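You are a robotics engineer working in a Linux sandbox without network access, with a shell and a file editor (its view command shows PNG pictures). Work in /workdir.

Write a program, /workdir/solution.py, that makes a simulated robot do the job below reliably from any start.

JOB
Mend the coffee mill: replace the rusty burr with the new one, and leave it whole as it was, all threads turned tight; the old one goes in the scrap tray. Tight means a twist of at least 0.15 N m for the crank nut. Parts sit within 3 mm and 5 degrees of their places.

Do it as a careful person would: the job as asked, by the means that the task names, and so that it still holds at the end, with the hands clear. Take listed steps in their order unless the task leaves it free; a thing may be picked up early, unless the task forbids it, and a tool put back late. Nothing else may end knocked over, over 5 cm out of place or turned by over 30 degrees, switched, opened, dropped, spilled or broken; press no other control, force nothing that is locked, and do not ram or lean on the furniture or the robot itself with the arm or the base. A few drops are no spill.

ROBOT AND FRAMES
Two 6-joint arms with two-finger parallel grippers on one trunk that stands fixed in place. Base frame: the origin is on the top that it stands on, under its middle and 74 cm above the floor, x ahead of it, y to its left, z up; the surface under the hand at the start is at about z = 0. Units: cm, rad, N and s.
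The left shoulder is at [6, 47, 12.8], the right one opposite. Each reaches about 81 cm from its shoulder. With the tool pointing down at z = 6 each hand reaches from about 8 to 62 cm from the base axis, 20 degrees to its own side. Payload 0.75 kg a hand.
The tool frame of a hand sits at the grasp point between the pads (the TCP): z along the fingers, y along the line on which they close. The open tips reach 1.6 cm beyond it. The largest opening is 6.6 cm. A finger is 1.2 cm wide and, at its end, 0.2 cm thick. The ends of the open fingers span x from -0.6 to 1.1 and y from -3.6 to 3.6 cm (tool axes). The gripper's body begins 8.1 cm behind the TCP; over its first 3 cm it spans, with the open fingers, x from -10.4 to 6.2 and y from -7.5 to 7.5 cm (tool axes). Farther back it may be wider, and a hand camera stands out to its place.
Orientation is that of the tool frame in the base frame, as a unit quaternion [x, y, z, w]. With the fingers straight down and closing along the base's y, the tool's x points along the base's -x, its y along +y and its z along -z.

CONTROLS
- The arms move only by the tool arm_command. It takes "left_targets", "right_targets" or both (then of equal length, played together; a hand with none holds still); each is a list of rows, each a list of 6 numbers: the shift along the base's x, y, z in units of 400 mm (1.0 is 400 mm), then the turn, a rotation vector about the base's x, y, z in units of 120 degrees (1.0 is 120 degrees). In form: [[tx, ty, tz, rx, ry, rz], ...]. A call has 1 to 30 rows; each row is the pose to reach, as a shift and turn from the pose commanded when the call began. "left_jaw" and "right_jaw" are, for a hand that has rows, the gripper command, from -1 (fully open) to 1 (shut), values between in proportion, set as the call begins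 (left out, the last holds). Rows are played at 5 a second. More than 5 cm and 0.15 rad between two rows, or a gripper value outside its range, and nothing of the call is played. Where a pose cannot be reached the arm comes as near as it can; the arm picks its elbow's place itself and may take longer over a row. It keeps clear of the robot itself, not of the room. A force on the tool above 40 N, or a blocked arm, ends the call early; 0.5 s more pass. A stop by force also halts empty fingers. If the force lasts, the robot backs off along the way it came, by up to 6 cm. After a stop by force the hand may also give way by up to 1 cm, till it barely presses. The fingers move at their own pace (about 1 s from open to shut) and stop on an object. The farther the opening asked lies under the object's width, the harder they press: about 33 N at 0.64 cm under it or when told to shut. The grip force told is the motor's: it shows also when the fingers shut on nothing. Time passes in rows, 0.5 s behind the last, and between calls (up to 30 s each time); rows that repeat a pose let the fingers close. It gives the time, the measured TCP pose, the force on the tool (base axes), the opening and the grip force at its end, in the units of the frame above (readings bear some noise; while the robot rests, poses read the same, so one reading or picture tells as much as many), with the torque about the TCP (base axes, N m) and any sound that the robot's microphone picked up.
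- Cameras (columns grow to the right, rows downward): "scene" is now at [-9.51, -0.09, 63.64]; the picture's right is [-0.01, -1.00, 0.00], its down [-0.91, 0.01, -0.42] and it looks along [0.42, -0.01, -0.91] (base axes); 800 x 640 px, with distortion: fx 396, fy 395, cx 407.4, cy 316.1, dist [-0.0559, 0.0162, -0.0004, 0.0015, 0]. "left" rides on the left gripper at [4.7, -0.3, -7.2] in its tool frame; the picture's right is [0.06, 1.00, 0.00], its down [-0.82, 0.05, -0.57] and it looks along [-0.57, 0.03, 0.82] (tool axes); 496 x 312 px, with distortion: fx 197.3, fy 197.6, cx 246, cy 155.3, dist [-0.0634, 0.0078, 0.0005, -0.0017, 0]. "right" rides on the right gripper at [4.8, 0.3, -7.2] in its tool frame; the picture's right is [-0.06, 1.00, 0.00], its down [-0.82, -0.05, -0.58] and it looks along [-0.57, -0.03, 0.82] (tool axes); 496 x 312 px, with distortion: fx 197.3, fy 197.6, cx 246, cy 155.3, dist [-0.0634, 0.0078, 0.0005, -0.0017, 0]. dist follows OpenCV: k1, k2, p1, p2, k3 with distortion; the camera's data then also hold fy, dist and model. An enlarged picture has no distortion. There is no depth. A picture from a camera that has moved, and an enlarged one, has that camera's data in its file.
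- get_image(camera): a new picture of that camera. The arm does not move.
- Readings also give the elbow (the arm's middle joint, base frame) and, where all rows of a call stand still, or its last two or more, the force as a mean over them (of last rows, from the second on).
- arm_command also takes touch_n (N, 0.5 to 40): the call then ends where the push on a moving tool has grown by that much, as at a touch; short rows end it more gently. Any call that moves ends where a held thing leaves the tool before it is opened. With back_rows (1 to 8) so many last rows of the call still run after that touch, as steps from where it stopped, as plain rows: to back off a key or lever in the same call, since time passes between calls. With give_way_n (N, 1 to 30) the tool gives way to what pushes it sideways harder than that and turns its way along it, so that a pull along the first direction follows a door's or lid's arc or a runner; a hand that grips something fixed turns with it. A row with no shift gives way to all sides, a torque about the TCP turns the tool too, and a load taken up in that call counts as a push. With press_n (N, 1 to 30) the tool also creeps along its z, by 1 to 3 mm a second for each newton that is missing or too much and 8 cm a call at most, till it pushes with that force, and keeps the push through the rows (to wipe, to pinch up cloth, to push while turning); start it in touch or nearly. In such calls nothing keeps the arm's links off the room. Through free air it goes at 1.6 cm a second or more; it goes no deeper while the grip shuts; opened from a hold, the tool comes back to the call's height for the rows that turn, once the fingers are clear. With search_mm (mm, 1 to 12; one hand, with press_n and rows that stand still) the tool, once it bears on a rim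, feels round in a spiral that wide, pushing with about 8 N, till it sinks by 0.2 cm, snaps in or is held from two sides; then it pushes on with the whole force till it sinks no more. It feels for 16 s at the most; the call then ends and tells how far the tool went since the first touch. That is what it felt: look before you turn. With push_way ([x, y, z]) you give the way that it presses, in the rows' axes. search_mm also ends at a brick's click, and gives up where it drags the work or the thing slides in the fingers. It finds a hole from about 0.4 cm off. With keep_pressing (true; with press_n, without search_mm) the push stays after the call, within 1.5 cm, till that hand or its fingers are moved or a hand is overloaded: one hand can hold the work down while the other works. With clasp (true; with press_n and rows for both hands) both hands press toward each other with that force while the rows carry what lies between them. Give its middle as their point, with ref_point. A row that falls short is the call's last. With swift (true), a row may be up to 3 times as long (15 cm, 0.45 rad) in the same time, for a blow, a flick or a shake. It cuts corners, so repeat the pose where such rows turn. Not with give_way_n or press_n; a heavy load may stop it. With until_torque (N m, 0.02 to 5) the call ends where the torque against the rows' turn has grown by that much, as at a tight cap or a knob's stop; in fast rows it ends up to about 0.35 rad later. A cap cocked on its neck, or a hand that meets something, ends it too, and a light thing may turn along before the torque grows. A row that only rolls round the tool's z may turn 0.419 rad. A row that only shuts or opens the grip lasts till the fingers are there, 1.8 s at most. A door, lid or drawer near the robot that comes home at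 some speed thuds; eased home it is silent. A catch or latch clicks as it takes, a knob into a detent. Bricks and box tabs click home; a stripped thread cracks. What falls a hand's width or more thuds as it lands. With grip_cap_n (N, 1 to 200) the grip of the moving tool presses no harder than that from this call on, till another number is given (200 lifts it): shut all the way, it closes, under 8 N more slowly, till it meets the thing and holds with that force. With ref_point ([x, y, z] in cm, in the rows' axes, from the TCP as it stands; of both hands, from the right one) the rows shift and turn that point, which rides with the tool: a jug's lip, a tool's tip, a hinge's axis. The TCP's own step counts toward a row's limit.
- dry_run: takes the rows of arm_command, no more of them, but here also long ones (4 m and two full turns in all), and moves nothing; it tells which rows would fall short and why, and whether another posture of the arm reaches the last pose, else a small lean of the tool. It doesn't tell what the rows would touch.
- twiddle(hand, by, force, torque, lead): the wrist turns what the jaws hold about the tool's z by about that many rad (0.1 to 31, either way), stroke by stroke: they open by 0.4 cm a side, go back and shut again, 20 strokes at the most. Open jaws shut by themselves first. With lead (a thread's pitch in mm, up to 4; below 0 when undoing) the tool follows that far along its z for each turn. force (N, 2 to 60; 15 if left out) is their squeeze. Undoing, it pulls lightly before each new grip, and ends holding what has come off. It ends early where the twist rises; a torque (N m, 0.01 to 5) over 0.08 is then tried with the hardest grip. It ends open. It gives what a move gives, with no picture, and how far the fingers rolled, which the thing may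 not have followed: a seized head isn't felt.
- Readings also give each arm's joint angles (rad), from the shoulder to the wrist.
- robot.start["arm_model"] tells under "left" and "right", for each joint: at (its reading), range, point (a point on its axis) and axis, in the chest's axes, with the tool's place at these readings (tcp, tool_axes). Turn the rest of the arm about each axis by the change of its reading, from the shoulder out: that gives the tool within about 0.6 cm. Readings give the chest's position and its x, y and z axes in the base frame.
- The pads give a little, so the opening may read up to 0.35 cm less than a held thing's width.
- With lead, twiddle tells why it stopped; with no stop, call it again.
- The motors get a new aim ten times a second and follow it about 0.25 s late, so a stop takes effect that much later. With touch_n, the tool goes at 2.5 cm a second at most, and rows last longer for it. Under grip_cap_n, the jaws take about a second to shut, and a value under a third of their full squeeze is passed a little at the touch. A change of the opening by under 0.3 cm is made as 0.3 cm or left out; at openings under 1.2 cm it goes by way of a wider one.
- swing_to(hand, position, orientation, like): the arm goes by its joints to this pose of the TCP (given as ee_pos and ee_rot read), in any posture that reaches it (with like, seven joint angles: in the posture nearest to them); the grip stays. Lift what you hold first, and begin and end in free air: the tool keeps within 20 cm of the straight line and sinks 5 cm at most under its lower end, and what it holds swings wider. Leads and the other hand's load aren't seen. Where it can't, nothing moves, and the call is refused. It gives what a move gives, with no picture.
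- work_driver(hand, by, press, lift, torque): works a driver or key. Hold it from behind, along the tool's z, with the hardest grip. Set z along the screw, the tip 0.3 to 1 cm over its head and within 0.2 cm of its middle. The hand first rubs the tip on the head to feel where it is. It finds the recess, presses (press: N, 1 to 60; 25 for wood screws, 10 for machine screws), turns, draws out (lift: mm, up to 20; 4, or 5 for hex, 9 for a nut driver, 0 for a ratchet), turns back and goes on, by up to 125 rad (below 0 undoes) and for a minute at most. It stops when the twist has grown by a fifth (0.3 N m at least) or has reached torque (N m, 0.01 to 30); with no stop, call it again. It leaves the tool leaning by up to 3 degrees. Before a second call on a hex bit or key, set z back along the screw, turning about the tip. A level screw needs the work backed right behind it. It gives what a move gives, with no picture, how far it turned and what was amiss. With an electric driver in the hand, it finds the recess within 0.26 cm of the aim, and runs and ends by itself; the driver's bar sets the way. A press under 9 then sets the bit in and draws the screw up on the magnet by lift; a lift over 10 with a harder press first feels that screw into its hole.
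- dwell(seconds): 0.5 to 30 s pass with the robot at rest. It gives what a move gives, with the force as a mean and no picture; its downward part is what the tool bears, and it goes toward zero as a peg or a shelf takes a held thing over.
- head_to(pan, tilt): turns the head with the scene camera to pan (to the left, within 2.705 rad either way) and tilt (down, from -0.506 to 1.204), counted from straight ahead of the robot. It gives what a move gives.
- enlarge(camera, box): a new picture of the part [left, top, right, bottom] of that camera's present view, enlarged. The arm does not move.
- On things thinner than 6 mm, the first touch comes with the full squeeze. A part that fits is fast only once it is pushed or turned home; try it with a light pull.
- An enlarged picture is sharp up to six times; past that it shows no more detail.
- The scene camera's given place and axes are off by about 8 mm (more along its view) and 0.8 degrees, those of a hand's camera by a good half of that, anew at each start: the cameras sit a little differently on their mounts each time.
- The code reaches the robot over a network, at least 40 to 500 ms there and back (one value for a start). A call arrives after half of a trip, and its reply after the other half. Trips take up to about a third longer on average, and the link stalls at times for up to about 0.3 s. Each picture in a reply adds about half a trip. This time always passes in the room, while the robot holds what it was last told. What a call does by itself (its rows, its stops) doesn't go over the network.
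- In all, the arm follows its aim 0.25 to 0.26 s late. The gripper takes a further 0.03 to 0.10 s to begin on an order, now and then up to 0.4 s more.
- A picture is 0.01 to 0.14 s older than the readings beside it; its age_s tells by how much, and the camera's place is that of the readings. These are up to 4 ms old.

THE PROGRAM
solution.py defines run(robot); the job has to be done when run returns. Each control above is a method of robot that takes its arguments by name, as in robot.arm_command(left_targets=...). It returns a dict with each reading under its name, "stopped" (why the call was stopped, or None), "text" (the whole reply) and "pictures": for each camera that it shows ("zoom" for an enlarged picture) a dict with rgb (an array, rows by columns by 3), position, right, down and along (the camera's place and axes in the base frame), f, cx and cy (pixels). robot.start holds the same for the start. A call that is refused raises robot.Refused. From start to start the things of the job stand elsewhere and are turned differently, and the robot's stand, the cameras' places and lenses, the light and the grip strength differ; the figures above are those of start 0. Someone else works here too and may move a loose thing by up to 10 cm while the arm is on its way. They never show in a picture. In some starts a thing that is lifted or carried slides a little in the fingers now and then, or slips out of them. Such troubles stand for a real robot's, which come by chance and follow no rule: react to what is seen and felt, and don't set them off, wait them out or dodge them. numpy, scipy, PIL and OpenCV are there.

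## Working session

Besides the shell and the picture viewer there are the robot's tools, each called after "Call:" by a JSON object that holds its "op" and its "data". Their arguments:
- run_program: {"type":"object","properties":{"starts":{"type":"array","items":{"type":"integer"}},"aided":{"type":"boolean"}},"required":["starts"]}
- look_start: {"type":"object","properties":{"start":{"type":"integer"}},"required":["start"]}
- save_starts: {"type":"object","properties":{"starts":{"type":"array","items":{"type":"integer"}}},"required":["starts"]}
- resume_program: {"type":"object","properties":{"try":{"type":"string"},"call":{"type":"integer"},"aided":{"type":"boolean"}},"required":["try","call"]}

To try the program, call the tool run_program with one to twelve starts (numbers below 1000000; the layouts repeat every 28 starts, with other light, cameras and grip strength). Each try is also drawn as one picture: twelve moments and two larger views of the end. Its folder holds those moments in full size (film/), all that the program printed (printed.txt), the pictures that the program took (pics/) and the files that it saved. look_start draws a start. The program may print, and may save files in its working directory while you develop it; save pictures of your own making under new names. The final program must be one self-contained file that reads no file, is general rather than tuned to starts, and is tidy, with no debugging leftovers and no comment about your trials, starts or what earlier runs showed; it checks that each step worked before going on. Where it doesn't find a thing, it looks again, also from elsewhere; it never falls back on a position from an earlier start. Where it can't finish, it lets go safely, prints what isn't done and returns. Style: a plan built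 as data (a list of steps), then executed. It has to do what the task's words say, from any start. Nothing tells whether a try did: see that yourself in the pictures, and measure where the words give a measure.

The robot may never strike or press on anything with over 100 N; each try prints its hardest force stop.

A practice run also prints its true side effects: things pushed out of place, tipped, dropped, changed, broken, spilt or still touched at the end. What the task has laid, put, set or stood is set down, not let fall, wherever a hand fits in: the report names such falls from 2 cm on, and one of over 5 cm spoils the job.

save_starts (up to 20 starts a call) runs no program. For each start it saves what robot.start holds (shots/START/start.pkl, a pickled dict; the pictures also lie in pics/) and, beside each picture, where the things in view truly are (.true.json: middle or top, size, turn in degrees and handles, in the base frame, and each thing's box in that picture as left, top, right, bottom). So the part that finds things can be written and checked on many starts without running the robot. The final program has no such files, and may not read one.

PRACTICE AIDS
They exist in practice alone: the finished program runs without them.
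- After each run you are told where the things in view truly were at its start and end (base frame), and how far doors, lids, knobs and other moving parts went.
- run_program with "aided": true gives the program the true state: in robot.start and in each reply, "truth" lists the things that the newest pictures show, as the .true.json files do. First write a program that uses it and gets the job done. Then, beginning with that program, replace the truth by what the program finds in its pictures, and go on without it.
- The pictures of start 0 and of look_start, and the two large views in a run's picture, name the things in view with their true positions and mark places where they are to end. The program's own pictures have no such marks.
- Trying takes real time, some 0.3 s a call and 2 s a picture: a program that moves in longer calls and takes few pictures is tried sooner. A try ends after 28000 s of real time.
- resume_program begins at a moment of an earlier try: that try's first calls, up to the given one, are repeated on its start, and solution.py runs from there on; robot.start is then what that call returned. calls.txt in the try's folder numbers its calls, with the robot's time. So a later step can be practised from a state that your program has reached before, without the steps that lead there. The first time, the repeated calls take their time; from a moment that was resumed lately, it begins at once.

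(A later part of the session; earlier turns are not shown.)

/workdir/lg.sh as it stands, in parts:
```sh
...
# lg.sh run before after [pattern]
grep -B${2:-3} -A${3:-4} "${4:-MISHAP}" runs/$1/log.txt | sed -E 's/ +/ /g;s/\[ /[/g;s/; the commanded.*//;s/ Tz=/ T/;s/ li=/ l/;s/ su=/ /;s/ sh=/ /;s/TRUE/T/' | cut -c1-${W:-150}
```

```bash
cd /workdir && cat core.py; cat lib.py dbg.py
```

```text
import copy
from collections import namedtuple

import cv2
import numpy as np
from scipy.ndimage import distance_transform_edt, gaussian_filter1d
from scipy.spatial.transform import Rotation

# ---------------------------------------------------------------- geometry


def rigid(shift=(0, 0, 0), turn=(0, 0, 0)):
    """A 4x4 pose from a shift and a rotation vector."""
    pose = np.eye(4)
    pose[:3, :3] = cv2.Rodrigues(np.array(turn, float))[0]
    pose[:3, 3] = shift
    return pose


def inv(pose):
    return np.linalg.inv(pose)


def carry(pose, points):
    return np.asarray(points, float) @ pose[:3, :3].T + pose[:3, 3]


def turn_of(pose):
    return Rotation.from_matrix(pose[:3, :3]).as_rotvec()


def unit(v):
    return v / (np.linalg.norm(v, axis=-1, keepdims=True) + 1e-12)


def wrap(angle, period=2 * np.pi):
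    return (angle + period / 2) % period - period / 2


def placed(point, yaw=0.0):
    return rigid(point, (0, 0, yaw))


def yaw_of(pose):
    return np.arctan2(pose[1, 0], pose[0, 0])


def tilt_of(pose):
    return np.arccos(min(abs(pose[2, 2]), 1))


def raised(pose, height):
    return rigid((0, 0, height)) @ pose


def nudged(pose, x, pivot):
    """The pose, shifted by x[:3] and turned by x[3:] about a height on its axis, in its own frame."""
    return pose @ rigid(np.add((0, 0, pivot), x[:3]), x[3:]) @ rigid((0, 0, -pivot))


def gap(a, b):
    """The shift and the turn that take pose b to pose a."""
    return np.r_[a[:3, 3] - b[:3, 3], turn_of(a @ inv(b))]


def moved(pose, step):
    out = rigid(turn=step[3:]) @ pose
    out[:3, 3] = pose[:3, 3] + step[:3]
    return out


def ramp(x, low, high):
    """0 at low, 1 at high, straight between."""
    return np.clip((x - low) / (high - low), 0, 1)


# ---------------------------------------------------------------- pictures


class Shot:
    """A picture without distortion, and the camera pose that came with it."""

    def __init__(self, pic, top=None):
        rgb = np.ascontiguousarray(pic["rgb"])
        self.f, self.centre = pic["f"], np.array([pic["cx"], pic["cy"]])
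        if "dist" in pic:
            lens = np.array([[self.f, 0, pic["cx"]], [0, pic["fy"], pic["cy"]], [0, 0, 1]])
            ideal = lens.copy()
            ideal[1, 1] = self.f
            rgb = cv2.undistort(rgb, lens, np.array(pic["dist"], float), None, ideal)
        self.rgb = rgb.astype(np.float32)
        self.size = np.array(rgb.shape[1::-1])
        self.pose = np.eye(4)
        axes = np.column_stack([pic["right"], pic["down"], pic["along"]])
        self.pose[:3, :3] = Rotation.from_matrix(axes).as_matrix()
        self.pose[:3, 3] = pic["position"]
        self.top = self._top_colour(np.float32([150, 165, 142]) if top is None else top)
        self.rgb /= self.top
        self.clear = np.ones(rgb.shape[:2], np.uint8)

    def _top_colour(self, usual):
        """The colour of the lit work top: the commonest pale green, used as white."""
        px = cv2.blur(self.rgb, (3, 3))[::4, ::4].reshape(-1, 3) + 1
        green = np.log(px[:, 1] ** 2 / (px[:, 0] * px[:, 2]))
        warm = np.log(px[:, 0] / px[:, 2])
        px = px[(green > 0.1) & (green < 0.45) & (np.abs(warm) < 0.35) & (px[:, 1] > 60)]
        if len(px) < 300:
            return usual
        return np.median(px[px[:, 1] >= np.median(px[:, 1])], axis=0)

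    def coarser(self, f):
        """The same picture with this focal length, if that makes it smaller."""
        other, scale = copy.copy(self), min(f / self.f, 1)
        other.rgb, other.clear = (cv2.resize(a, None, fx=scale, fy=scale, interpolation=cv2.INTER_AREA) for a in (self.rgb, self.clear))
        other.f, other.centre, other.size = self.f * scale, (self.centre + 0.5) * scale - 0.5, np.array(other.clear.shape[::-1])
        return other

    def project(self, points):
        """Pixels of points given in the camera's frame."""
        return points[..., :2] / np.maximum(points[..., 2:], 0.1) * self.f + self.centre

    def box_round(self, points, margin):
        """The part of the picture that shows these points and so many cm round them."""
        uv, room = self.project(points), margin * self.f / np.maximum(points[:, 2:], 3)
        low, high = np.clip([(uv - room).min(axis=0), (uv + room).max(axis=0)], 0, self.size)
        half = self.size / 2 * max(*((high - low) / self.size), 0.2)
        middle = np.clip((low + high) / 2, half, self.size - half)
        return np.r_[middle - half, middle + half].round().tolist()

    def cover(self, points):
        """Marks what lies behind the hull of these points as hidden."""
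        hull = cv2.convexHull(np.int32(np.round(self.project(points))))
        cv2.fillConvexPoly(self.clear, hull, 0)
        cv2.polylines(self.clear, [hull], True, 0, 7)

    def within(self, uv):
        inside = np.all((uv >= 2) & (uv <= self.size - 3), axis=-1)
        at = np.clip(np.round(uv), 0, self.size - 1).astype(int)
        return inside & (self.clear[at[..., 1], at[..., 0]] > 0)

    def colours(self, uv):
        count = uv.size // 2
        rows = np.resize(np.float32(uv), (count // 512 + 1, 512, 2))
        found = cv2.remap(self.rgb, rows, None, cv2.INTER_LINEAR, borderMode=cv2.BORDER_REPLICATE)
        return found.reshape(-1, 3)[:count].reshape(uv.shape[:-1] + (3,))


def light(c):
    return c.mean(axis=-1)


def warmth(c):
    """Above 0 for brass, wood and rust, below 0 for the mill's teal."""
    return np.log((c[..., 0] + 0.04) / (c[..., 2] + 0.04))


def redness(c):
    return np.log((c[..., 0] + 0.04) / (c[..., 1] + 0.04))


def greenness(c):
    """About 0 for the work top, below 0 for grey things."""
    return np.log((c[..., 1] + 0.04) ** 2 / ((c[..., 0] + 0.04) * (c[..., 2] + 0.04)))


def is_top(c):
    return ramp(light(c), 0.3, 0.45) * ramp(np.abs(warmth(c)), 0.25, 0.15)


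def is_teal(c):
    return ramp(warmth(c), -0.1, -0.25) * ramp(light(c), 0.85, 0.7)


def is_brass(c):
    return ramp(warmth(c), 0.35, 0.7)


def is_red(c):
    return ramp(redness(c), 0.6, 0.9)


def is_rust(c):
    return ramp(redness(c), 0.12, 0.25) - is_red(c)


def is_steel(c):
    return ramp(greenness(c), -0.05, -0.15) * ramp(np.abs(warmth(c)), 0.35, 0.2) * ramp(light(c), 0.25, 0.4)


def is_dark(c):
    return ramp(light(c), 0.55, 0.4)


def is_iron(c):
    return ramp(light(c), 0.85, 0.6) * ramp(greenness(c), -0.03, -0.1) * ramp(np.abs(warmth(c)), 0.35, 0.2)


# Each kind of edge weighs a step from the colour inside it to the colour outside.
EDGE_KINDS = {
    "any": lambda a, b: 1.0,
    "dark": lambda a, b: is_dark(a) * ramp(light(b) - light(a), 0.03, 0.12),
    "teal": lambda a, b: is_top(b) * ramp(light(b) - light(a), 0.03, 0.12) * ramp(warmth(a) - warmth(b), 0.0, -0.15),
    "brass": lambda a, b: ramp(warmth(a), 0.05, 0.3) * ramp(warmth(b), 0.25, 0.1),
    "warm": lambda a, b: np.maximum(ramp(warmth(a) - warmth(b), 0.05, 0.2), is_red(b) - is_red(a)),
}


class Curve:
    """Samples of an edge in the camera's frame; its inside lies to the right of its run."""

    def __init__(self, kind, points, runs, seen=True, weight=1.0, swell=0.0):
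        self.kind, self.points, self.runs, self.weight, self.swell = kind, points, runs, weight, swell
        self.seen, self.round = np.broadcast_to(seen, len(points)), False

    def weighed(self, weight):
        self.weight *= weight
        return self

    def thinned(self, step):
        return Curve(self.kind, self.points[::step], self.runs[::step], self.seen[::step], self.weight, self.swell)

    def pixels(self, shot):
        uv = shot.project(self.points)
        run = unit(shot.project(self.points + 0.01 * self.runs) - uv)
        normal = np.column_stack([run[:, 1], -run[:, 0]])
        return uv + normal * (self.swell * shot.f / self.points[:, 2:]), normal


def line(kind, pose, a, b, count, **options):
    a, b = carry(pose, [a, b])
    share = (np.arange(count)[:, None] + 0.5) / count
    return Curve(kind, a + share * (b - a), np.tile(unit(b - a), (count, 1)), **options)


def edge_scores(shot, curve, reach):
    """For each sample, how much like the curve's edge each step along its normal looks."""
    uv, normal = curve.pixels(shot)
    steps = np.arange(-reach - 3, reach + 3.01, 0.5)
    along = uv[:, None] + steps[:, None] * normal[:, None]
    side = np.column_stack([-normal[:, 1], normal[:, 0]])[:, None]
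    strip = sum(shot.colours(along + k * side) for k in (-1, 0, 1)) / 3
    slope = np.linalg.norm(gaussian_filter1d(strip, 1.4, axis=1, order=1), axis=-1) * 2
    strip = gaussian_filter1d(strip, 1.0, axis=1)
    fits = EDGE_KINDS[curve.kind](strip[:, :-10], strip[:, 10:]) * shot.within(along[:, 5:-5])
    return uv, normal, steps[5:-5], slope[:, 5:-5], fits * curve.seen[:, None]


def find_edges(shot, curve, reach):
    """The best edge near each sample: its pixel, its normal and a weight from 0 to 1."""
    uv, normal, steps, slope, fits = edge_scores(shot, curve, reach)
    peak = np.zeros(slope.shape, bool)
    peak[:, 1:-1] = (slope[:, 1:-1] > slope[:, :-2]) & (slope[:, 1:-1] >= slope[:, 2:])
    worth = peak * fits * ramp(slope, 0.012, 0.05)
    best = np.argmax(worth * np.sqrt(slope) * np.exp(-0.7 * (steps / reach) ** 2), axis=1)
    best, row = np.clip(best, 1, len(steps) - 2), np.arange(len(uv))
    a, b, c = slope[row, best - 1], slope[row, best], slope[row, best + 1]
    offset = steps[best] + 0.25 * np.clip((a - c) / (a - 2 * b + c - 1e-9), -1, 1)
    return uv + offset[:, None] * normal, normal, worth[row, best]


class Fit:
    """Fits model(x) -> [(shot, curve), ...] to the edges in the pictures, x about 0 +- spread."""

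    def __init__(self, model, spread, start=None, reaches=(8, 5, 3, 2, 2), noise=0.7):
        spread = np.array(spread, float)
        x = np.zeros(len(spread)) if start is None else np.array(start, float)
        for reach in reaches:
            pairs = model(x)
            found = [find_edges(shot, curve, reach) for shot, curve in pairs]
            target, normal, worth = (np.concatenate(part) for part in zip(*found))
            trust = np.concatenate([np.full(len(c.points), c.weight) for _, c in pairs])

            def misses(y):
                uv = np.concatenate([c.pixels(s)[0] for s, c in model(y)])
                return np.sum((uv - target) * normal, axis=1)

            miss = misses(x)
            slopes = np.column_stack([(misses(x + 1e-4 * e) - miss) / 1e-4 for e in np.eye(len(x))])
            step = np.zeros(len(x))
            for scale in np.geomspace(reach, max(0.5, reach / 5), 8):
                w = worth * trust / (1 + ((miss + slopes @ step) / scale) ** 2) ** 2 / noise ** 2
                info = slopes.T @ (w[:, None] * slopes) + np.diag(spread ** -2)
                step = np.linalg.solve(info, -slopes.T @ (w * miss) - x / spread ** 2)
            x = x + step
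        self.x, self.info, self.error = x, info, np.sqrt(np.diag(np.linalg.inv(info)))
        self.pairs, self.miss, self.worth, self.target = model(x), misses(x), worth, target
        seen = np.concatenate([c.seen & s.within(c.pixels(s)[0]) for s, c in self.pairs])
        self.hits = seen * worth * np.exp(-0.5 * (self.miss / 0.8) ** 2)
        self.support = float(np.sum(self.hits * trust))
        self.share = self.support / max(np.sum(seen * trust), 1e-9)


def grid(*spans):
    """Every combination of steps along the axes; each span is (reach, step)."""
    axes = [np.arange(-round(reach / step), round(reach / step) + 1) * step for reach, step in spans]
    return np.stack(np.meshgrid(*axes, indexing="ij"), axis=-1).reshape(-1, len(spans))


def shift_scores(shot, curves, shifts, width=1.5):
    """For each shift in the camera's frame, the share of the curves that it lays on edges."""
    total, count = np.zeros(len(shifts)), 1e-9
    for curve in curves:
        if curve.seen.any():
            uv, normal = curve.pixels(shot)
            swell = (uv - shot.project(curve.points))[curve.seen, None]
            uv = shot.project(curve.points[curve.seen, None] + shifts) + swell
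            across = width * normal[curve.seen, None]
            a, b, c, d = (shot.colours(uv + k) for k in (-across, across, across[..., ::-1] * (1, -1), across[..., ::-1] * (-1, 1)))
            step = np.linalg.norm(a - b, axis=-1) - np.linalg.norm(c - d, axis=-1)
            total += curve.weight * np.sum(EDGE_KINDS[curve.kind](a, b) * np.sqrt(ramp(step, 0.02, 0.25)) * shot.within(uv), axis=0)
            count += curve.weight * len(uv)
    return total / count


def circle(kind, pose, radius, z, count, side=0, centred=True, **options):
    """A circle about the pose's z; side 1 keeps the half that faces the camera, -1 the other."""
    a = np.arange(count) * 2 * np.pi / count
    out = np.column_stack([np.cos(a), np.sin(a), np.zeros(count)]) @ pose[:3, :3].T
    points = carry(pose, [0, 0, z]) + out * np.reshape(radius, (-1, 1))
    facing = -np.sum(out * unit(points), axis=1)
    curve = Curve(kind, points, np.cross(out, pose[:3, 2]), side * facing >= 0, **options)
    curve.round = centred
    return curve


def flanks(kind, pose, low, high, count, **options):
    """The two straight outlines of a cone about the pose's z; low and high are (z, radius)."""
    eye = inv(pose)[:3, 3]
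    level = low[1] + (high[1] - low[1]) * (eye[2] - low[0]) / (high[0] - low[0])
    middle, half = np.arctan2(eye[1], eye[0]), np.arccos(np.clip(level / (np.hypot(*eye[:2]) + 1e-9), -1, 1))
    a, b, c, d = ((r * np.cos(t), r * np.sin(t), z) for t in (middle - half, middle + half) for z, r in (low, high))
    options["seen"] = 0.5 < half < 2.6
    return [line(kind, pose, a, b, count, **options), line(kind, pose, d, c, count, **options)]
import glob,pickle,os,sys
exec(open('/workdir/core.py').read());exec(open('/workdir/models.py').read());exec(open('/workdir/arm.py').read())
from dbg import draw,save,tru,bundle
from mont import mont
np.set_printoptions(precision=2,suppress=True,linewidth=170)
def pics(*runs):
    out={}
    for r in runs:
        for f in sorted(glob.glob(f'/workdir/runs/{r}*/p[0-9]*.pkl')): out[int(f[-7:-4])]=pickle.load(open(f,'rb'))
    return out
def camera(p): return p['skew']@Shot(p).pose@inv(p['given'])@p['mount']
def crop(p,uv,r=40,k=5): return cv2.resize(cv2.getRectSubPix(p['rgb'][...,::-1].copy(),(2*r,2*r),(float(round(uv[0])+.5),float(round(uv[1])+.5))),None,fx=k,fy=k,interpolation=cv2.INTER_CUBIC)
def fk(M,q):
    T=np.eye(4)
    for i,a in zip(JOINTS,q):
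        pt=np.array(M['point'][i]);T=T@rigid(pt,unit(np.array(M['axis'][i]))*(a-M['at'][i]))@rigid(-pt)
    E=np.eye(4);E[:3,:3]=Rotation.from_matrix(np.array(M['tool_axes']).T).as_matrix();E[:3,3]=M['tcp']
    return rigid([0,0,12.79])@T@E
def ik(M,T,side=-1):
    yaw=np.arctan2(-T[1,0],-T[0,0]);yaw=wrap(yaw+side*1.3)-side*1.3
    q=np.array([1.2,.3,1.3,0,1.6,1.2+side*yaw])
    for i in range(20): q=q+np.linalg.solve(jacobian(M,q),gap(T,fk(M,q)))*(.5 if i<5 else 1)
    return q
def load(run,i): return pickle.load(open(sorted(glob.glob(f'/workdir/runs/{run}'))[-1]+f'/p{i:03d}.pkl','rb'))
def shot_of(p,c):
    s=Shot(p,p.get('top'));s.pose=c['pose'];s.clear=np.unpackbits(c['clear'])[:s.clear.size].reshape(s.clear.shape);return s
PARTS=make_parts()
def part_crop(p,c,pose=None,size=330,over=True,m=1.5):
    s=shot_of(p,c);part=PARTS[c['part']];T=pose if pose is not None else c['fit'] if c['fit'] is not None else c['guess']
    mid=carry(T,(0,2*(part.name=='crank'),part.height/2));r=max(np.abs(part.hull[:,0]).max(),3*part.crank,1.4)*m*s.f/mid[2]
    f=Fit(lambda x:[(s,k) for k in part.outline(T)],[1],reaches=(2,)) if over else None
    return cv2.resize(draw(s,f,pairs=[],k=max(1,int(round(size/2/r))),crop=(*s.project(mid),r)),(size,size),interpolation=cv2.INTER_AREA)
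def mill_outline_of(c):
    def o(mill):
        h='hopper' in c['stack'];cs=body_outline(mill,h)
        if h: cs+=[k.weighed(.4) for k in rim(mill@rigid((0,0,PLATE_Z)))]
        if 'nut' not in c['stack']: cs+=tip_outline(mill)
        elif c['rise']==0: cs+=nut_outline(mill@rigid((0,0,15.87)))[:3]
        return cs
    return o
NAMES={'nut':'crank nut','crank':'mill crank','ring':'setting ring','sleeve':'spacer sleeve','hopper':'bean hopper','rusty burr':'rusty burr','new burr':'new burr'}
def each(pat):
    for r in sorted(glob.glob('/workdir/runs/'+pat)):
        for f in sorted(glob.glob(r+'/p[0-9]*.pkl')):
            yield r.split('/')[-1],int(f[-7:-4]),pickle.load(open(f,'rb'))
def tru(p,name):
    for t in p['truth'] or []:
        if t['name']==NAMES.get(name,name) and 'centre' in t: return t
import cv2,numpy as np,pickle
from mont import mont
from scipy.spatial.transform import Rotation
np.set_printoptions(precision=2,suppress=True,linewidth=170)
def draw(shot,fit=None,pairs=None,k=2,gain=170,crop=None):
    im=np.clip(shot.rgb*shot.top*(gain/shot.top[1]),0,255).astype(np.uint8)[...,::-1]
    im=cv2.resize(im,None,fx=k,fy=k,interpolation=cv2.INTER_CUBIC)
    i=0
    allp=[]
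    for s,c in (fit.pairs if fit else pairs or []):
        n=len(c.points)
        if s is shot:
            uv=c.pixels(s)[0]
            for j in range(n):
                if not c.seen[j] or not np.all(np.abs(uv[j])<5000): continue
                col=(255,0,255) if fit is None else ((0,255,0) if fit.hits[i+j]>0.4 else (0,0,255))
                cv2.circle(im,tuple(np.int32(((uv[j]+.5)*k-.5)*8)),8,col,-1,cv2.LINE_AA,3)
                allp.append(uv[j])
        i+=n
    if crop:
        c=np.mean(allp,axis=0) if not hasattr(crop,'__len__') else np.array(crop[:2]); r=crop if not hasattr(crop,'__len__') else crop[2]
        im=cv2.getRectSubPix(im,(int(2*r*k),int(2*r*k)),(float(round(c[0]*k)),float(round(c[1]*k))))
    return im
def tool(read,h):
    T=np.eye(4);T[:3,:3]=Rotation.from_quat(read[h+'_ee_rot']).as_matrix();T[:3,3]=read[h+'_ee_pos'];return T
def save(ims,cols,labels=None,w=None): cv2.imwrite('/workdir/v/a.png',mont(ims,cols,w,labels))
def bundle(items,mdl,G,free,SP,X,its=4,reach0=(8,5,3,2),gs=0.3,verbose=True):
    """items: list; mdl(item,x,G)->pairs ; G dict of geometry"""
    from core import Fit
    G=dict(G);n=len(SP);m=len(free);SP=np.array(SP,float)
    for it in range(its):
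        F=[Fit(lambda x:mdl(S,x,G),SP,x0,reaches=reach0 if it<2 else (3,2)) for S,x0 in zip(items,X)]
        X=[f.x for f in F];H=np.eye(m)/gs**2;b=np.zeros(m);g=np.array([G[k] for k in free])
        for S,f in zip(items,F):
            nrm=np.concatenate([c.pixels(s)[1] for s,c in f.pairs]);tr=np.concatenate([np.full(len(c.points),c.weight) for s,c in f.pairs])
            def r(z): return np.sum((np.concatenate([c.pixels(s)[0] for s,c in mdl(S,z[:n],{**G,**dict(zip(free,z[n:]))})])-f.target)*nrm,1)
            z=np.r_[f.x,g];r0=r(z);J=np.column_stack([(r(z+1e-4*e)-r0)/1e-4 for e in np.eye(n+m)])
            w=tr*f.worth/(1+(r0/(2 if it<2 else .8))**2)**2/.5
            A=J.T@(w[:,None]*J);c=-J.T@(w*r0);A[:n,:n]+=np.diag(SP**-2.);c[:n]-=f.x/SP**2
            K=A[n:,:n]@np.linalg.inv(A[:n,:n]);H+=A[n:,n:]-K@A[:n,n:];b+=c[n:]-K@c[:n]
        if it<its-1:G.update(zip(free,g+np.linalg.solve(H,b)))
    if verbose: print({k:(round(float(G[k]),3),round(float(e),3)) for k,e in zip(free,np.sqrt(np.diag(np.linalg.inv(H))))},'share',np.mean([f.share for f in F]).round(2),'rms',np.mean([np.sqrt(np.average(f.miss**2,weights=f.hits+1e-9)) for f in F]).round(2))
    return G,F
def tru(p,name):
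    for t in p['truth'] or []:
        if t['name']==name and 'centre' in t: return t
```

```bash
cd /workdir && grep -n "STEP" runs/031_start42/log.txt; sed -n 1,62p runs/031_start42/log.txt | sed -E 's/ +/ /g;s/\[ /[/g;s/; the commanded.*//;s/ Tz=/ T/;s/ li=/ l/;s/ su=/ /;s/ sh=/ /;s/TRUE/T/' | cut -c1-170 | grep -v "mill r"; echo ...; sed -n 255,362p runs/031_start42/log.txt | sed -E 's/ +/ /g;s/\[ /[/g;s/; the commanded.*//;s/ Tz=/ T/;s/ li=/ l/;s/ su=/ /;s/ sh=/ /;s/TRUE/T/' | cut -c1-170 | grep -v "mill r"
```

```text
1:STEP 0 survey new burr call=2 t=2 pics=0
21:STEP 1 unscrew nut call=32 t=63 pics=18
82:STEP 2 park nut call=107 t=220 pics=30
93:STEP 3 park crank call=125 t=247 pics=36
103:STEP 4 park ring call=142 t=275 pics=41
113:STEP 5 park sleeve call=159 t=303 pics=46
123:STEP 6 park hopper call=175 t=330 pics=51
133:STEP 7 scrap rusty burr call=192 t=359 pics=56
145:STEP 8 install new burr call=211 t=393 pics=62
168:STEP 9 install hopper call=243 t=446 pics=70
186:STEP 10 install sleeve call=267 t=486 pics=77
207:STEP 11 install ring call=292 t=525 pics=85
225:STEP 12 install crank call=318 t=565 pics=92
243:STEP 13 install nut call=344 t=606 pics=99
260:STEP 14 tighten nut call=365 t=638 pics=106
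STEP 0 survey new burr call=2 t=2 pics=0
 scene mill [14.5 0.26 0. ] -0.53
 p3 mill l 0.80 183 d=[-0.21 0.75 -0.08 1. 0.25 -3.62] at=[14.99 0.48 -0.01] -0.9 T [14.5, 0.0, 8.6] y90 t0 z0.0
 p4 mill l 0.83 90 d=[-0.1 -0.03 0.01 -0.05 0.09 -0.3 ] at=[14.99 0.48 0. ] -1.1 T [14.5, 0.0, 8.6] y90 t0 z0.0
 crank 0.72 35.97 -0.26 T [14.5, 2.2, 16.0] y90 t0 z14.5
 new []
 p10 s loose new burr r15 0.78 sc=0.77 up [21.66 -31.29 -0.11] y9 T [22.8, -31.7, 1.9] y-110 t0 z0.4
 p11 s loose new burr r15 0.29 sc=0.32 up [19.37 -20.78 0.03] y5 T [22.8, -31.7, 1.9] y-110 t0 z0.4
 p12 s loose new burr r15 0.20 sc=0.20 up [19.38 28.54 -0.03] y10 T [22.8, -31.7, 1.9] y-110 t0 z0.4
 p13 s loose new burr r15 0.26 sc=0.26 up [19.78 29.26 0.06] y18 T [22.8, -31.7, 1.9] y-110 t0 z0.4
 p14 s loose new burr r15 0.76 sc=0.78 up [21.69 -31.31 -0.17] y10 T [22.8, -31.7, 1.9] y-110 t0 z0.4
 p15 s loose new burr r15 0.31 sc=0.35 up [19.4 -20.76 -0.02] y8 T [22.8, -31.7, 1.9] y-110 t0 z0.4
 p16 s loose new burr r15 0.25 sc=0.29 up [1.09 3.97 -0.05] y10 T [22.8, -31.7, 1.9] y-110 t0 z0.4
 p17 s loose new burr r15 0.26 sc=0.28 up [19.57 29.36 0.02] y-2 T [22.8, -31.7, 1.9] y-110 t0 z0.4
 choose right [21.83 -31.28 3.75] [9.67 0. ] 0.08 0.08 0.08
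 p18 r loose new burr r3 0.90 sc=1.03 up [22.82 -31.44 0.16] y9 T [22.8, -31.7, 1.9] y-110 t0 z0.4
STEP 1 unscrew nut call=32 t=63 pics=18
 p19 see nut 0.70 64 [14.25 0.32 15.95] [-0. 0.1 -0.4] T [14.5, 0.0, 16.7] y90 t0 z15.9
 nut 0.09 0.0
 shut r c38 t=77 p=[14.24 0.28 17.98] yaw=-80 F=[-0.4 4.7 0.8] T-0.02 o=2.45 g=18.4 
 turned r c39 t=80 p=[14.42 0.17 18.06] yaw=159 F=[1.1 4.2 2.5] T-0.09 o=2.34 g=18.5 
 p20 see nut 0.82 73 [14.36 0.19 15.88] [0. 0.2 -0.3] T [14.5, 0.0, 16.8] y-42 t0 z16.0
 nut 0.02 0.11
 shut r c43 t=87 p=[14.34 0.2 18.08] yaw=-79 F=[0.5 4.9 1.6] T-0.02 o=2.5 g=17.3 
 turned r c44 t=90 p=[14.32 0.19 18.17] yaw=160 F=[0. -0.4 -1.9] T-0.07 o=2.5 g=16.9 
 p21 see nut 0.81 72 [14.34 0.19 15.97] [-0. 0.2 -0.3] T [14.5, 0.0, 16.9] y-163 t0 z16.1
 nut 0.11 0.16
 shut r c51 t=103 p=[14.31 0.23 17.68] yaw=-80 F=[1.7 9.8 2.6] T-0.02 o=2.5 g=17.4 
 turned r c52 t=106 p=[14.32 0.17 17.76] yaw=159 F=[-0.2 2.3 0.1] T-0.05 o=2.5 g=17.2 
 p22 see nut 0.84 75 [14.35 0.18 16.05] [-0. 0.3 -0.3] T [14.5, 0.0, 17.0] y76 t0 z16.1
 nut 0.18 0.22
 shut r c56 t=113 p=[14.33 0.2 17.87] yaw=-80 F=[-0.4 -2.5 0.9] T0.02 o=2.34 g=18.6 
 turned r c57 t=117 p=[14.3 0.2 17.94] yaw=160 F=[0.2 1.4 -0.8] T0.0 o=2.34 g=19.8 
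 p23 see nut 0.83 75 [14.35 0.19 16.14] [0. 0.2 -0.3] T [14.5, 0.0, 17.1] y-44 t0 z16.2
 nut 0.27 0.29
 shut r c61 t=123 p=[14.34 0.2 18. ] yaw=-80 F=[-0.2 -1.2 -0.4] T0.02 o=2.48 g=17.1 
 turned r c62 t=126 p=[14.3 0.2 18.06] yaw=160 F=[-1.9 -4.9 -5.9] T-0.01 o=2.47 g=19.7 
 p24 see nut 0.83 75 [14.36 0.18 16.22] [0. 0.1 -0.3] T [14.5, 0.0, 17.2] y-165 t0 z16.3
 nut 0.35 0.36
 shut r c67 t=136 p=[14.29 0.19 18.03] yaw=-80 F=[1. 8.7 2.5] T-0.01 o=2.51 g=17.6 
 turned r c68 t=139 p=[14.32 0.19 18.11] yaw=159 F=[-0.9 -4.4 -0.6] T-0.06 o=2.51 g=17.7 
 p25 see nut 0.84 76 [14.33 0.18 16.28] [-0.1 0.3 -0.3] T [14.5, 0.0, 17.2] y74 t0 z16.4
 nut 0.41 0.44
 shut r c73 t=148 p=[14.34 0.23 18. ] yaw=-80 F=[-0.6 -6.5 -2. ] T-0.04 o=2.35 g=19.4 
 turned r c74 t=152 p=[14.35 0.17 18.1 ] yaw=160 F=[1.1 1.3 0. ] T-0.04 o=2.35 g=19.6 
 p26 see nut 0.82 74 [14.34 0.15 16.37] [0. 0.4 -0.3] T [14.5, 0.0, 17.3] y-46 t0 z16.5
 nut 0.49 0.51
 shut r c78 t=158 p=[14.32 0.18 18.14] yaw=-80 F=[-0.5 -4.6 0. ] T-0.02 o=2.46 g=19.3 
 turned r c79 t=162 p=[14.42 0.17 18.21] yaw=159 F=[1.3 3.4 -3.6] T-0.03 o=2.34 g=18.1 
...
 in r c362 t=634 p=[14.8 0.19 18.48] err=[0. 0. 0.2 -0.38 -1.54 -0.05] F=[0.6 -2.6 -5.3] T-0.02 o=2.45 g=32.8 
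 foot [0.05 -0.01 16.54] [-1.54 0.37]
 p106 see nut 0.86 78 [14.54 0.21 16.55] [-0.4 0.1 -0.2] T [14.5, 0.0, 17.5] y55 t0 z16.6
 nut 0.68 0.75
STEP 14 tighten nut call=365 t=638 pics=106
 p107 see nut 0.85 77 [14.54 0.22 16.63] [0.2 -0. -0.1] T [14.5, 0.0, 17.5] y55 t0 z16.6
 nut 0.76 0.75
 shut r c370 t=650 p=[14.56 0.22 18.65] yaw=160 F=[-0.7 -2.5 -0.7] T0.03 o=2.35 g=19.0 
 turned r c371 t=656 p=[14.54 0.23 18.6 ] yaw=-80 F=[3.2 16.2 10.8] T0.05 o=2.35 g=18.5 
 p108 see nut 0.74 67 [14.53 0.2 16.52] [0.3 -0.1 -0.3] T [14.5, 0.0, 17.4] y171 t0 z16.6
 nut 0.65 0.67
 shut r c375 t=663 p=[14.61 0.16 18.55] yaw=160 F=[1.5 1.1 -0.1] T0.01 o=2.42 g=19.8 
 turned r c376 t=668 p=[14.52 0.34 18.51] yaw=-80 F=[1.8 10.8 3.7] T0.04 o=2.34 g=19.1 
 p109 see nut 0.74 67 [14.54 0.22 16.46] [0.2 -0.1 -0.3] T [14.5, 0.0, 17.3] y-61 t0 z16.5
 nut 0.59 0.59
 shut r c380 t=675 p=[14.59 0.2 18.45] yaw=160 F=[2.1 5.5 1.5] T-0.04 o=2.51 g=17.2 
 turned r c381 t=680 p=[14.52 0.24 18.36] yaw=-80 F=[0.8 4.7 1.9] T0.06 o=2.5 g=19.7 
 p110 see nut 0.78 70 [14.52 0.23 16.35] [0.4 -0.3 -0.3] T [14.5, 0.0, 17.3] y60 t0 z16.4
 nut 0.48 0.51
 shut r c386 t=689 p=[14.63 0.21 18.38] yaw=160 F=[0.4 -1.2 1.2] T0.02 o=2.45 g=18.3 
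 turned r c387 t=694 p=[14.52 0.28 18.31] yaw=-79 F=[-0.6 2.8 0. ] T0.02 o=2.42 g=17.2 
 p111 see nut 0.76 68 [14.53 0.22 16.27] [0.4 -0.2 -0.3] T [14.5, 0.0, 17.2] y178 t0 z16.3
 nut 0.4 0.42
 shut r c392 t=702 p=[14.59 0.18 18.24] yaw=160 F=[0.5 -0.1 -1.1] T-0.03 o=2.35 g=19.4 
 turned r c393 t=708 p=[14.53 0.28 18.13] yaw=-80 F=[1.7 6.4 2.4] T0.03 o=2.34 g=18.5 
 p112 see nut 0.78 70 [14.52 0.22 16.21] [0.3 -0.1 -0.3] T [14.5, 0.0, 17.1] y-59 t0 z16.2
 nut 0.34 0.33
 shut r c398 t=716 p=[14.56 0.23 17.95] yaw=160 F=[1.1 11.4 1.4] T0.0 o=2.5 g=18.6 
 turned r c399 t=721 p=[14.55 0.26 17.88] yaw=-80 F=[-1.3 -1. -0.5] T0.03 o=2.5 g=18.6 
 p113 see nut 0.73 66 [14.52 0.24 16.12] [0.4 -0.1 -0.3] T [14.5, 0.0, 17.0] y61 t0 z16.2
 nut 0.25 0.25
 shut r c403 t=728 p=[14.52 0.24 17.95] yaw=160 F=[1.4 7.6 1.5] T-0.01 o=2.48 g=18.9 
 turned r c404 t=733 p=[14.53 0.21 17.88] yaw=-80 F=[1.2 7.7 2.9] T0.09 o=2.48 g=18.9 
 p114 see nut 0.76 68 [14.6 0.2 16.14] [-0.2 -0. -0.3] T [14.5, 0.0, 16.9] y-179 t0 z16.1
 nut 0.26 0.17
 shut r c409 t=742 p=[14.48 0.25 17.93] yaw=160 F=[1.6 6.6 0.1] T0.0 o=2.34 g=18.9 
 turned r c410 t=747 p=[14.54 0.26 17.85] yaw=-80 F=[0.6 0. -0.7] T0.05 o=2.34 g=19.4 
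 p115 see nut 0.79 71 [14.56 0.21 16.02] [-0.1 -0. -0.3] T [14.5, 0.0, 16.8] y-58 t0 z16.0
 nut 0.14 0.12
 shut r c415 t=755 p=[14.55 0.26 18.11] yaw=160 F=[0.6 2.9 -0.4] T0.0 o=2.5 g=17.4 
 turned r c416 t=760 p=[14.53 0.24 18.04] yaw=-80 F=[0.9 11.7 8.3] T0.02 o=2.5 g=19.5 
 p116 see nut 0.77 69 [14.54 0.24 15.9 ] [-0.1 -0. -0.4] T [14.5, 0.0, 16.8] y63 t0 z15.9
 nut 0.03 0.05
 shut r c420 t=767 p=[14.5 0.27 17.91] yaw=160 F=[1.4 3.8 0.7] T0.02 o=2.5 g=17.7 
 turned r c421 t=770 p=[14.62 0.33 17.86] yaw=48 F=[1.9 11.3 8.1] T-0.25 o=2.35 g=18.5 stopped in row 12 (right hand): the torque grew by the amount asked
 shut r c430 t=781 p=[14.59 0.24 17.86] yaw=-2 F=[-1. -5.7 0.3] T0.08 o=2.36 g=33.3 
 twist 0.02 0.29 [0.02 0.31 0.32] 2.35
 p117 see nut 0.82 74 [14.5 0.31 15.91] [-0.2 -0. -0.3] T [14.5, 0.0, 16.7] y-23 t0 z15.9
 nut 0.03 0.04
 crank 0.62 31.07 4.09 T [14.4, 2.2, 16.0] y93 t0 z14.5
 p119 see nut 0.77 70 [14.53 0.26 15.87] [0.1 -0. -0.1] T [14.5, 0.0, 16.7] y-23 t0 z15.9
 nut 0.01 0.0
 shut r c443 t=800 p=[14.55 0.32 17.81] yaw=-80 F=[2.7 10.7 5.4] T-0.05 o=2.44 g=20.2 
 turned r c444 t=804 p=[14.68 0.17 17.87] yaw=160 F=[1.7 2.4 1.6] T-0.06 o=2.36 g=19.2 
 p120 see nut 0.80 72 [14.56 0.22 15.87] [0.1 0.1 -0.2] T [14.5, 0.0, 16.8] y-138 t0 z16.0
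 nut 0.01 0.08
 shut r c448 t=810 p=[14.49 0.37 17.74] yaw=-80 F=[-0.4 -1. -0.1] T0.01 o=2.4 g=17.5 
 turned r c449 t=814 p=[14.72 0.18 17.85] yaw=160 F=[1.2 1.5 0.4] T-0.02 o=2.34 g=18.0 
 p121 see nut 0.80 72 [14.58 0.2 15.98] [0.1 0.1 -0.3] T [14.5, 0.0, 16.9] y95 t0 z16.1
 nut 0.11 0.14
 shut r c453 t=821 p=[14.53 0.36 17.78] yaw=-80 F=[1.9 14.1 6. ] T-0.02 o=2.5 g=17.2 
 turned r c454 t=824 p=[14.71 0.17 18.03] yaw=160 F=[3.2 7.9 5. ] T-0.05 o=2.34 g=18.6 
 p122 see nut 0.81 73 [14.54 0.22 16.07] [0.1 -0. -0.3] T [14.5, 0.0, 17.0] y-41 t0 z16.1
 nut 0.19 0.21
 shut r c459 t=834 p=[14.5 0.36 17.84] yaw=-79 F=[-0.2 1.6 -0.3] T0.05 o=2.47 g=17.5 
 turned r c460 t=837 p=[14.72 0.17 18.04] yaw=160 F=[0.7 3.4 0.7] T-0.09 o=2.34 g=19.0 
 p123 see nut 0.82 74 [14.53 0.21 16.14] [0. -0.1 -0.4] T [14.5, 0.0, 17.1] y-176 t0 z16.2
 nut 0.27 0.29
 shut r c466 t=848 p=[14.52 0.32 18.16] yaw=-80 F=[1.1 7.7 0.5] T-0.01 o=2.48 g=17.4 
 turned r c467 t=852 p=[14.71 0.17 18.31] yaw=160 F=[1.4 9.1 8.9] T-0.07 o=2.34 g=18.7 
 p124 see nut 0.83 75 [14.55 0.21 16.2 ] [0.1 0.1 -0.4] T [14.5, 0.0, 17.1] y50 t0 z16.3
 nut 0.33 0.36
 shut r c471 t=858 p=[14.53 0.3 18.14] yaw=-79 F=[-1.2 -6.3 -3.4] T0.04 o=2.5 g=17.5 
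 turned r c472 t=862 p=[14.69 0.19 18.26] yaw=160 F=[2.8 13. 9.5] T-0.1 o=2.34 g=17.9 
 p125 see nut 0.80 72 [14.54 0.22 16.28] [0. 0.1 -0.4] T [14.5, 0.0, 17.2] y-85 t0 z16.4
 nut 0.41 0.43
 shut r c476 t=869 p=[14.51 0.37 18.32] yaw=-80 F=[2.2 6.3 0.8] T-0.01 o=2.5 g=17.7 
 turned r c477 t=873 p=[14.71 0.18 18.45] yaw=160 F=[1.6 5.5 5.7] T-0.07 o=2.34 g=18.3 
 p126 see nut 0.86 77 [14.55 0.2 16.35] [0.1 0.2 -0.3] T [14.5, 0.0, 17.3] y140 t0 z16.4
 nut 0.48 0.5
 shut r c482 t=882 p=[14.53 0.36 18.1 ] yaw=-80 F=[3.8 14.8 6.5] T-0.02 o=2.51 g=17.3 
 turned r c483 t=886 p=[14.59 0.26 18.4 ] yaw=160 F=[2.2 11.4 10.5] T-0.05 o=2.34 g=17.7 
 p127 see nut 0.82 74 [14.57 0.22 16.44] [0.1 0.1 -0.4] T [14.5, 0.0, 17.4] y3 t0 z16.5
 nut 0.57 0.58
 shut r c487 t=893 p=[14.48 0.4 18.19] yaw=-79 F=[2.4 14.4 7. ] T0.03 o=2.44 g=18.9 
 turned r c488 t=897 p=[14.65 0.21 18.35] yaw=160 F=[1.9 7. 2.6] T-0.04 o=2.34 g=19.2 
```

```bash
cd /workdir && grep -nE "STEP|MISHAP| mill [lr] |heard" runs/031_start29/log.txt | sed -E 's/ +/ /g;s/\[ /[/g;s/ su=/ /;s/ sh=/ /;s/TRUE/T/;s/d=\[[^]]*\] //' | awk '/STEP|MISHAP|heard/{print;next}{k=$0;sub(/.* T /,"",k); if(k!=last){print};last=k}' | cut -c1-150
```

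```text
1:STEP 0 survey new burr call=2 t=2 pics=0
3: p3 mill l 0.75 156 at=[14.69 -4.62 0. ] 0.1 T [14.5, -5.0, 8.6] y90 t0 z0.0
26:STEP 1 unscrew nut call=37 t=53 pics=11
87:STEP 2 park nut call=103 t=182 pics=23
98:STEP 3 park crank call=121 t=208 pics=29
108:STEP 4 park ring call=137 t=232 pics=34
118:STEP 5 park sleeve call=154 t=258 pics=39
128:STEP 6 park hopper call=171 t=285 pics=44
133: MISHAP stopped in row 5 (right hand): the held thing left the tool; the commanded pose is now the measured one
135: p47 mill r FAIL 0.35 60 at=[14.18 -4.88 0.01] 0.3 T [14.4, -5.7, 8.6] y90 t0 z0.0
145:STEP 7 scrap rusty burr call=201 t=338 pics=51
167:STEP 8 install new burr call=239 t=396 pics=62
185:STEP 9 install hopper call=266 t=440 pics=69
203:STEP 10 install sleeve call=289 t=475 pics=76
224:STEP 11 install ring call=313 t=509 pics=84
242:STEP 12 install crank call=336 t=540 pics=91
260:STEP 13 install nut call=361 t=576 pics=98
277:STEP 14 tighten nut call=387 t=614 pics=105
335:STEP 15 finish rusty burr call=458 t=751 pics=117
```

```bash
cd /workdir && grep -h "^ crank " runs/03*/log.txt | sed -E 's/ +/ /g' | cut -c1-80; cat x3.py
```

```text
 crank 0.67 33.46 -0.54 TRUE [14.5, -2.8, 16.0] y90 t0 z14.5
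 crank 0.6 29.91 2.1 TRUE [14.4, -3.5, 16.0] y91 t0 z14.5
 crank 0.67 33.28 -0.63 TRUE [14.5, 7.2, 16.0] y90 t0 z14.5
 crank 0.6 30.17 0.47 TRUE [14.4, 7.2, 16.0] y91 t0 z14.5
 crank 0.72 35.97 -0.26 TRUE [14.5, 2.2, 16.0] y90 t0 z14.5
 crank 0.62 31.07 4.09 TRUE [14.4, 2.2, 16.0] y93 t0 z14.5
 crank 0.7 34.49 -0.57 TRUE [14.5, 2.2, 16.0] y90 t0 z14.5
 crank 0.65 32.5 2.24 TRUE [14.4, 2.2, 16.0] y91 t0 z14.5
 crank 0.65 32.3 -0.77 TRUE [14.5, 7.2, 16.0] y90 t0 z14.5
 crank 0.57 28.56 -0.22 TRUE [14.5, 7.2, 16.0] y90 t0 z14.5
 crank 0.75 37.33 -0.02 TRUE [19.5, 2.2, 16.0] y90 t0 z14.5
 crank 0.65 32.46 3.05 TRUE [19.4, 2.2, 16.0] y92 t0 z14.5

_set_down=Handler.set_down
DROPPED=set()
def set_down(s,hand,options):
    part=hand.part
    if part.name in DROPPED: return _set_down(s,hand,options)
    DROPPED.add(part.name)
    rng=np.random.default_rng(int(abs(hand.read[0,3])*1e4)+len(DROPPED))
    if part.name=='rusty burr':
        DROPPED.discard(part.name);part.name='rusty burr';D.rust=getattr(D,'rust',0)+1
        if D.rust>1: return _set_down(s,hand,options)
    option=s.choose(hand,part,options)
    hand.travel(raised(option.tool,4))
    for k in range(10):
        a=rng.uniform(0,6.28);goal=moved(raised(option.tool,2.5),np.r_[0,0,0,.95*np.cos(a),.95*np.sin(a),0])
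        goal[2,3]+=max(0,1-carry(goal,hand_points(6))[:,2].min(),1-carry(goal@hand.hold,part.hull)[:,2].min())
        if hand.reaches(hand.line(hand.pose,goal,2)): break
    hand.go(goal);hand.jaws(6.6);hand.part=None;part.place=None;part.tumbled=True
    hand.go(backed(hand.pose,4));hand.go(raised(option.tool,9))
    log('DROPPED',part.name)
Handler.set_down=set_down
_install=Job.install
def install(s,part):
    if part.name=='new burr' and part.name not in DROPPED:
        s.take(s.worker,part);s.put_aside(s.worker)
    _install(s,part)
Job.install=install
```

```bash
cd /workdir && sed -n 128,150p runs/031_start29/log.txt | sed -E 's/ +/ /g;s/\[ /[/g;s/ su=/ /;s/ sh=/ /;s/TRUE/T/' | cut -c1-190; sed -n 172,186p runs/031_start29/calls.txt | cut -c1-200
```

```text
STEP 6 park hopper call=171 t=285 pics=44
 p45 mill r 0.87 151 d=[0.02 0. 0.01 -0.04 -0.08 0.02] at=[14.18 -4.88 0.01] 0.3 T [14.5, -5.0, 8.6] y90 t0 z0.0
 p45 see hopper 0.68 172 [14.2 -4.93 7.34] [-0.2 -0.2 0.5] T [14.5, -5.1, 10.1] y90 t0 z7.3
 at r c176 t=295 p=[14.37 -4.96 12.56] err=[0.03 -0.08 0.09 0.06 -0.08 0.09] F=[1. 3.4 1.1] Tz=0.03 o=3.28 g=0.0 
 shut r c177 t=296 p=[14.21 -4.89 12.56] yaw=1 F=[0. 7.3 2.8] Tz=-0.02 o=1.74 g=32.8 
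 MISHAP stopped in row 5 (right hand): the held thing left the tool; the commanded pose is now the measured one
 scene mill [15.79 -6.01 0. ] 0.19
 p47 mill r FAIL 0.35 60 d=[-0.05 0.01 0. 0. 0.08 0.17] at=[14.18 -4.88 0.01] 0.3 T [14.4, -5.7, 8.6] y90 t0 z0.0
 p47 mill r SHIFTED 0.90 160 d=[-0.07 -0.69 0.02 0.01 -0.01 0.21] at=[14.12 -5.58 0.01] 0.5 T [14.4, -5.7, 8.6] y90 t0 z0.0
 p47 see hopper 0.68 170 [14.07 -5.53 7.41] [0.3 -0.3 0.8] T [14.4, -5.7, 10.1] y90 t0 z7.3
 at r c189 t=322 p=[14.28 -5.53 12.54] err=[0.01 0.04 0.06 0.17 0.05 -0.04] F=[0.7 5.8 1.2] Tz=0.03 o=3.38 g=0.1 
 shut r c190 t=323 p=[14.16 -5.59 12.53] yaw=1 F=[0.5 5.5 2.8] Tz=-0.03 o=1.74 g=33.3 
 p48 held hopper 0.71 115 [-0.07 -0.01 5.23] [1. 0.1 179.8] T [14.6, -5.9, 21.5] y90 t0 z18.7
 choose right [32.42 -17.59 5.23] [0. 1.] 22.73 22.73 22.73
 p50 held hopper 0.70 114 [-0.02 -0.01 5.24] [0.3 0. -179.7] T [32.8, -17.6, 5.4] y89 t1 z2.6
 down r c198 t=335 p=[32.42 -17.55 5.21] err=[0. 0.04 -0.02 0.18 -0.07 -0. ] F=[1. 1.9 2. ] Tz=-0.03 o=1.74 g=33.1 
 p51 r loose hopper r2 0.76 sc=1.08 up [32.41 -17.56 -0.02] y0 T [32.8, -17.6, 2.8] y90 t0 z0.0
STEP 7 scrap rusty burr call=201 t=338 pics=51
 tray [31.8 27.4 0.4] False
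 p53 mill r 0.93 183 d=[-0.02 -0.02 0.01 -0.04 -0.07 -0.03] at=[14.08 -5.59 0. ] 0.5 T [14.4, -5.7, 8.6] y90 t0 z0.0
 p53 see rusty burr 0.61 72 [14.1 -5.58 7.25] [-0.2 -0. 0.5] T [14.4, -5.7, 8.8] y90 t0 z7.3
 at r c207 t=350 p=[14.28 -5.56 11.06] err=[0.05 0.02 0.04 0.16 0.03 0.02] F=[1.4 6.2 1.5] Tz=-0.02 o=3.34 g=0.0 
 shut r c208 t=351 p=[14.28 -5.59 11.06] yaw=0 F=[0.4 3.2 0.1] Tz=0.02 o=1.71 g=32.9 
172 289.1 s arm_command
173 289.2 s enlarge
174 291.3 s arm_command
175 293.3 s arm_command
176 294.9 s arm_command
177 296.2 s arm_command
178 297.8 s arm_command
179 298.6 s swing_to
180 299.5 s arm_command
181 300.3 s swing_to
182 301.5 s arm_command
183 304.5 s arm_command
184 307.9 s arm_command
185 307.9 s get_image
186 314.9 s arm_command
```

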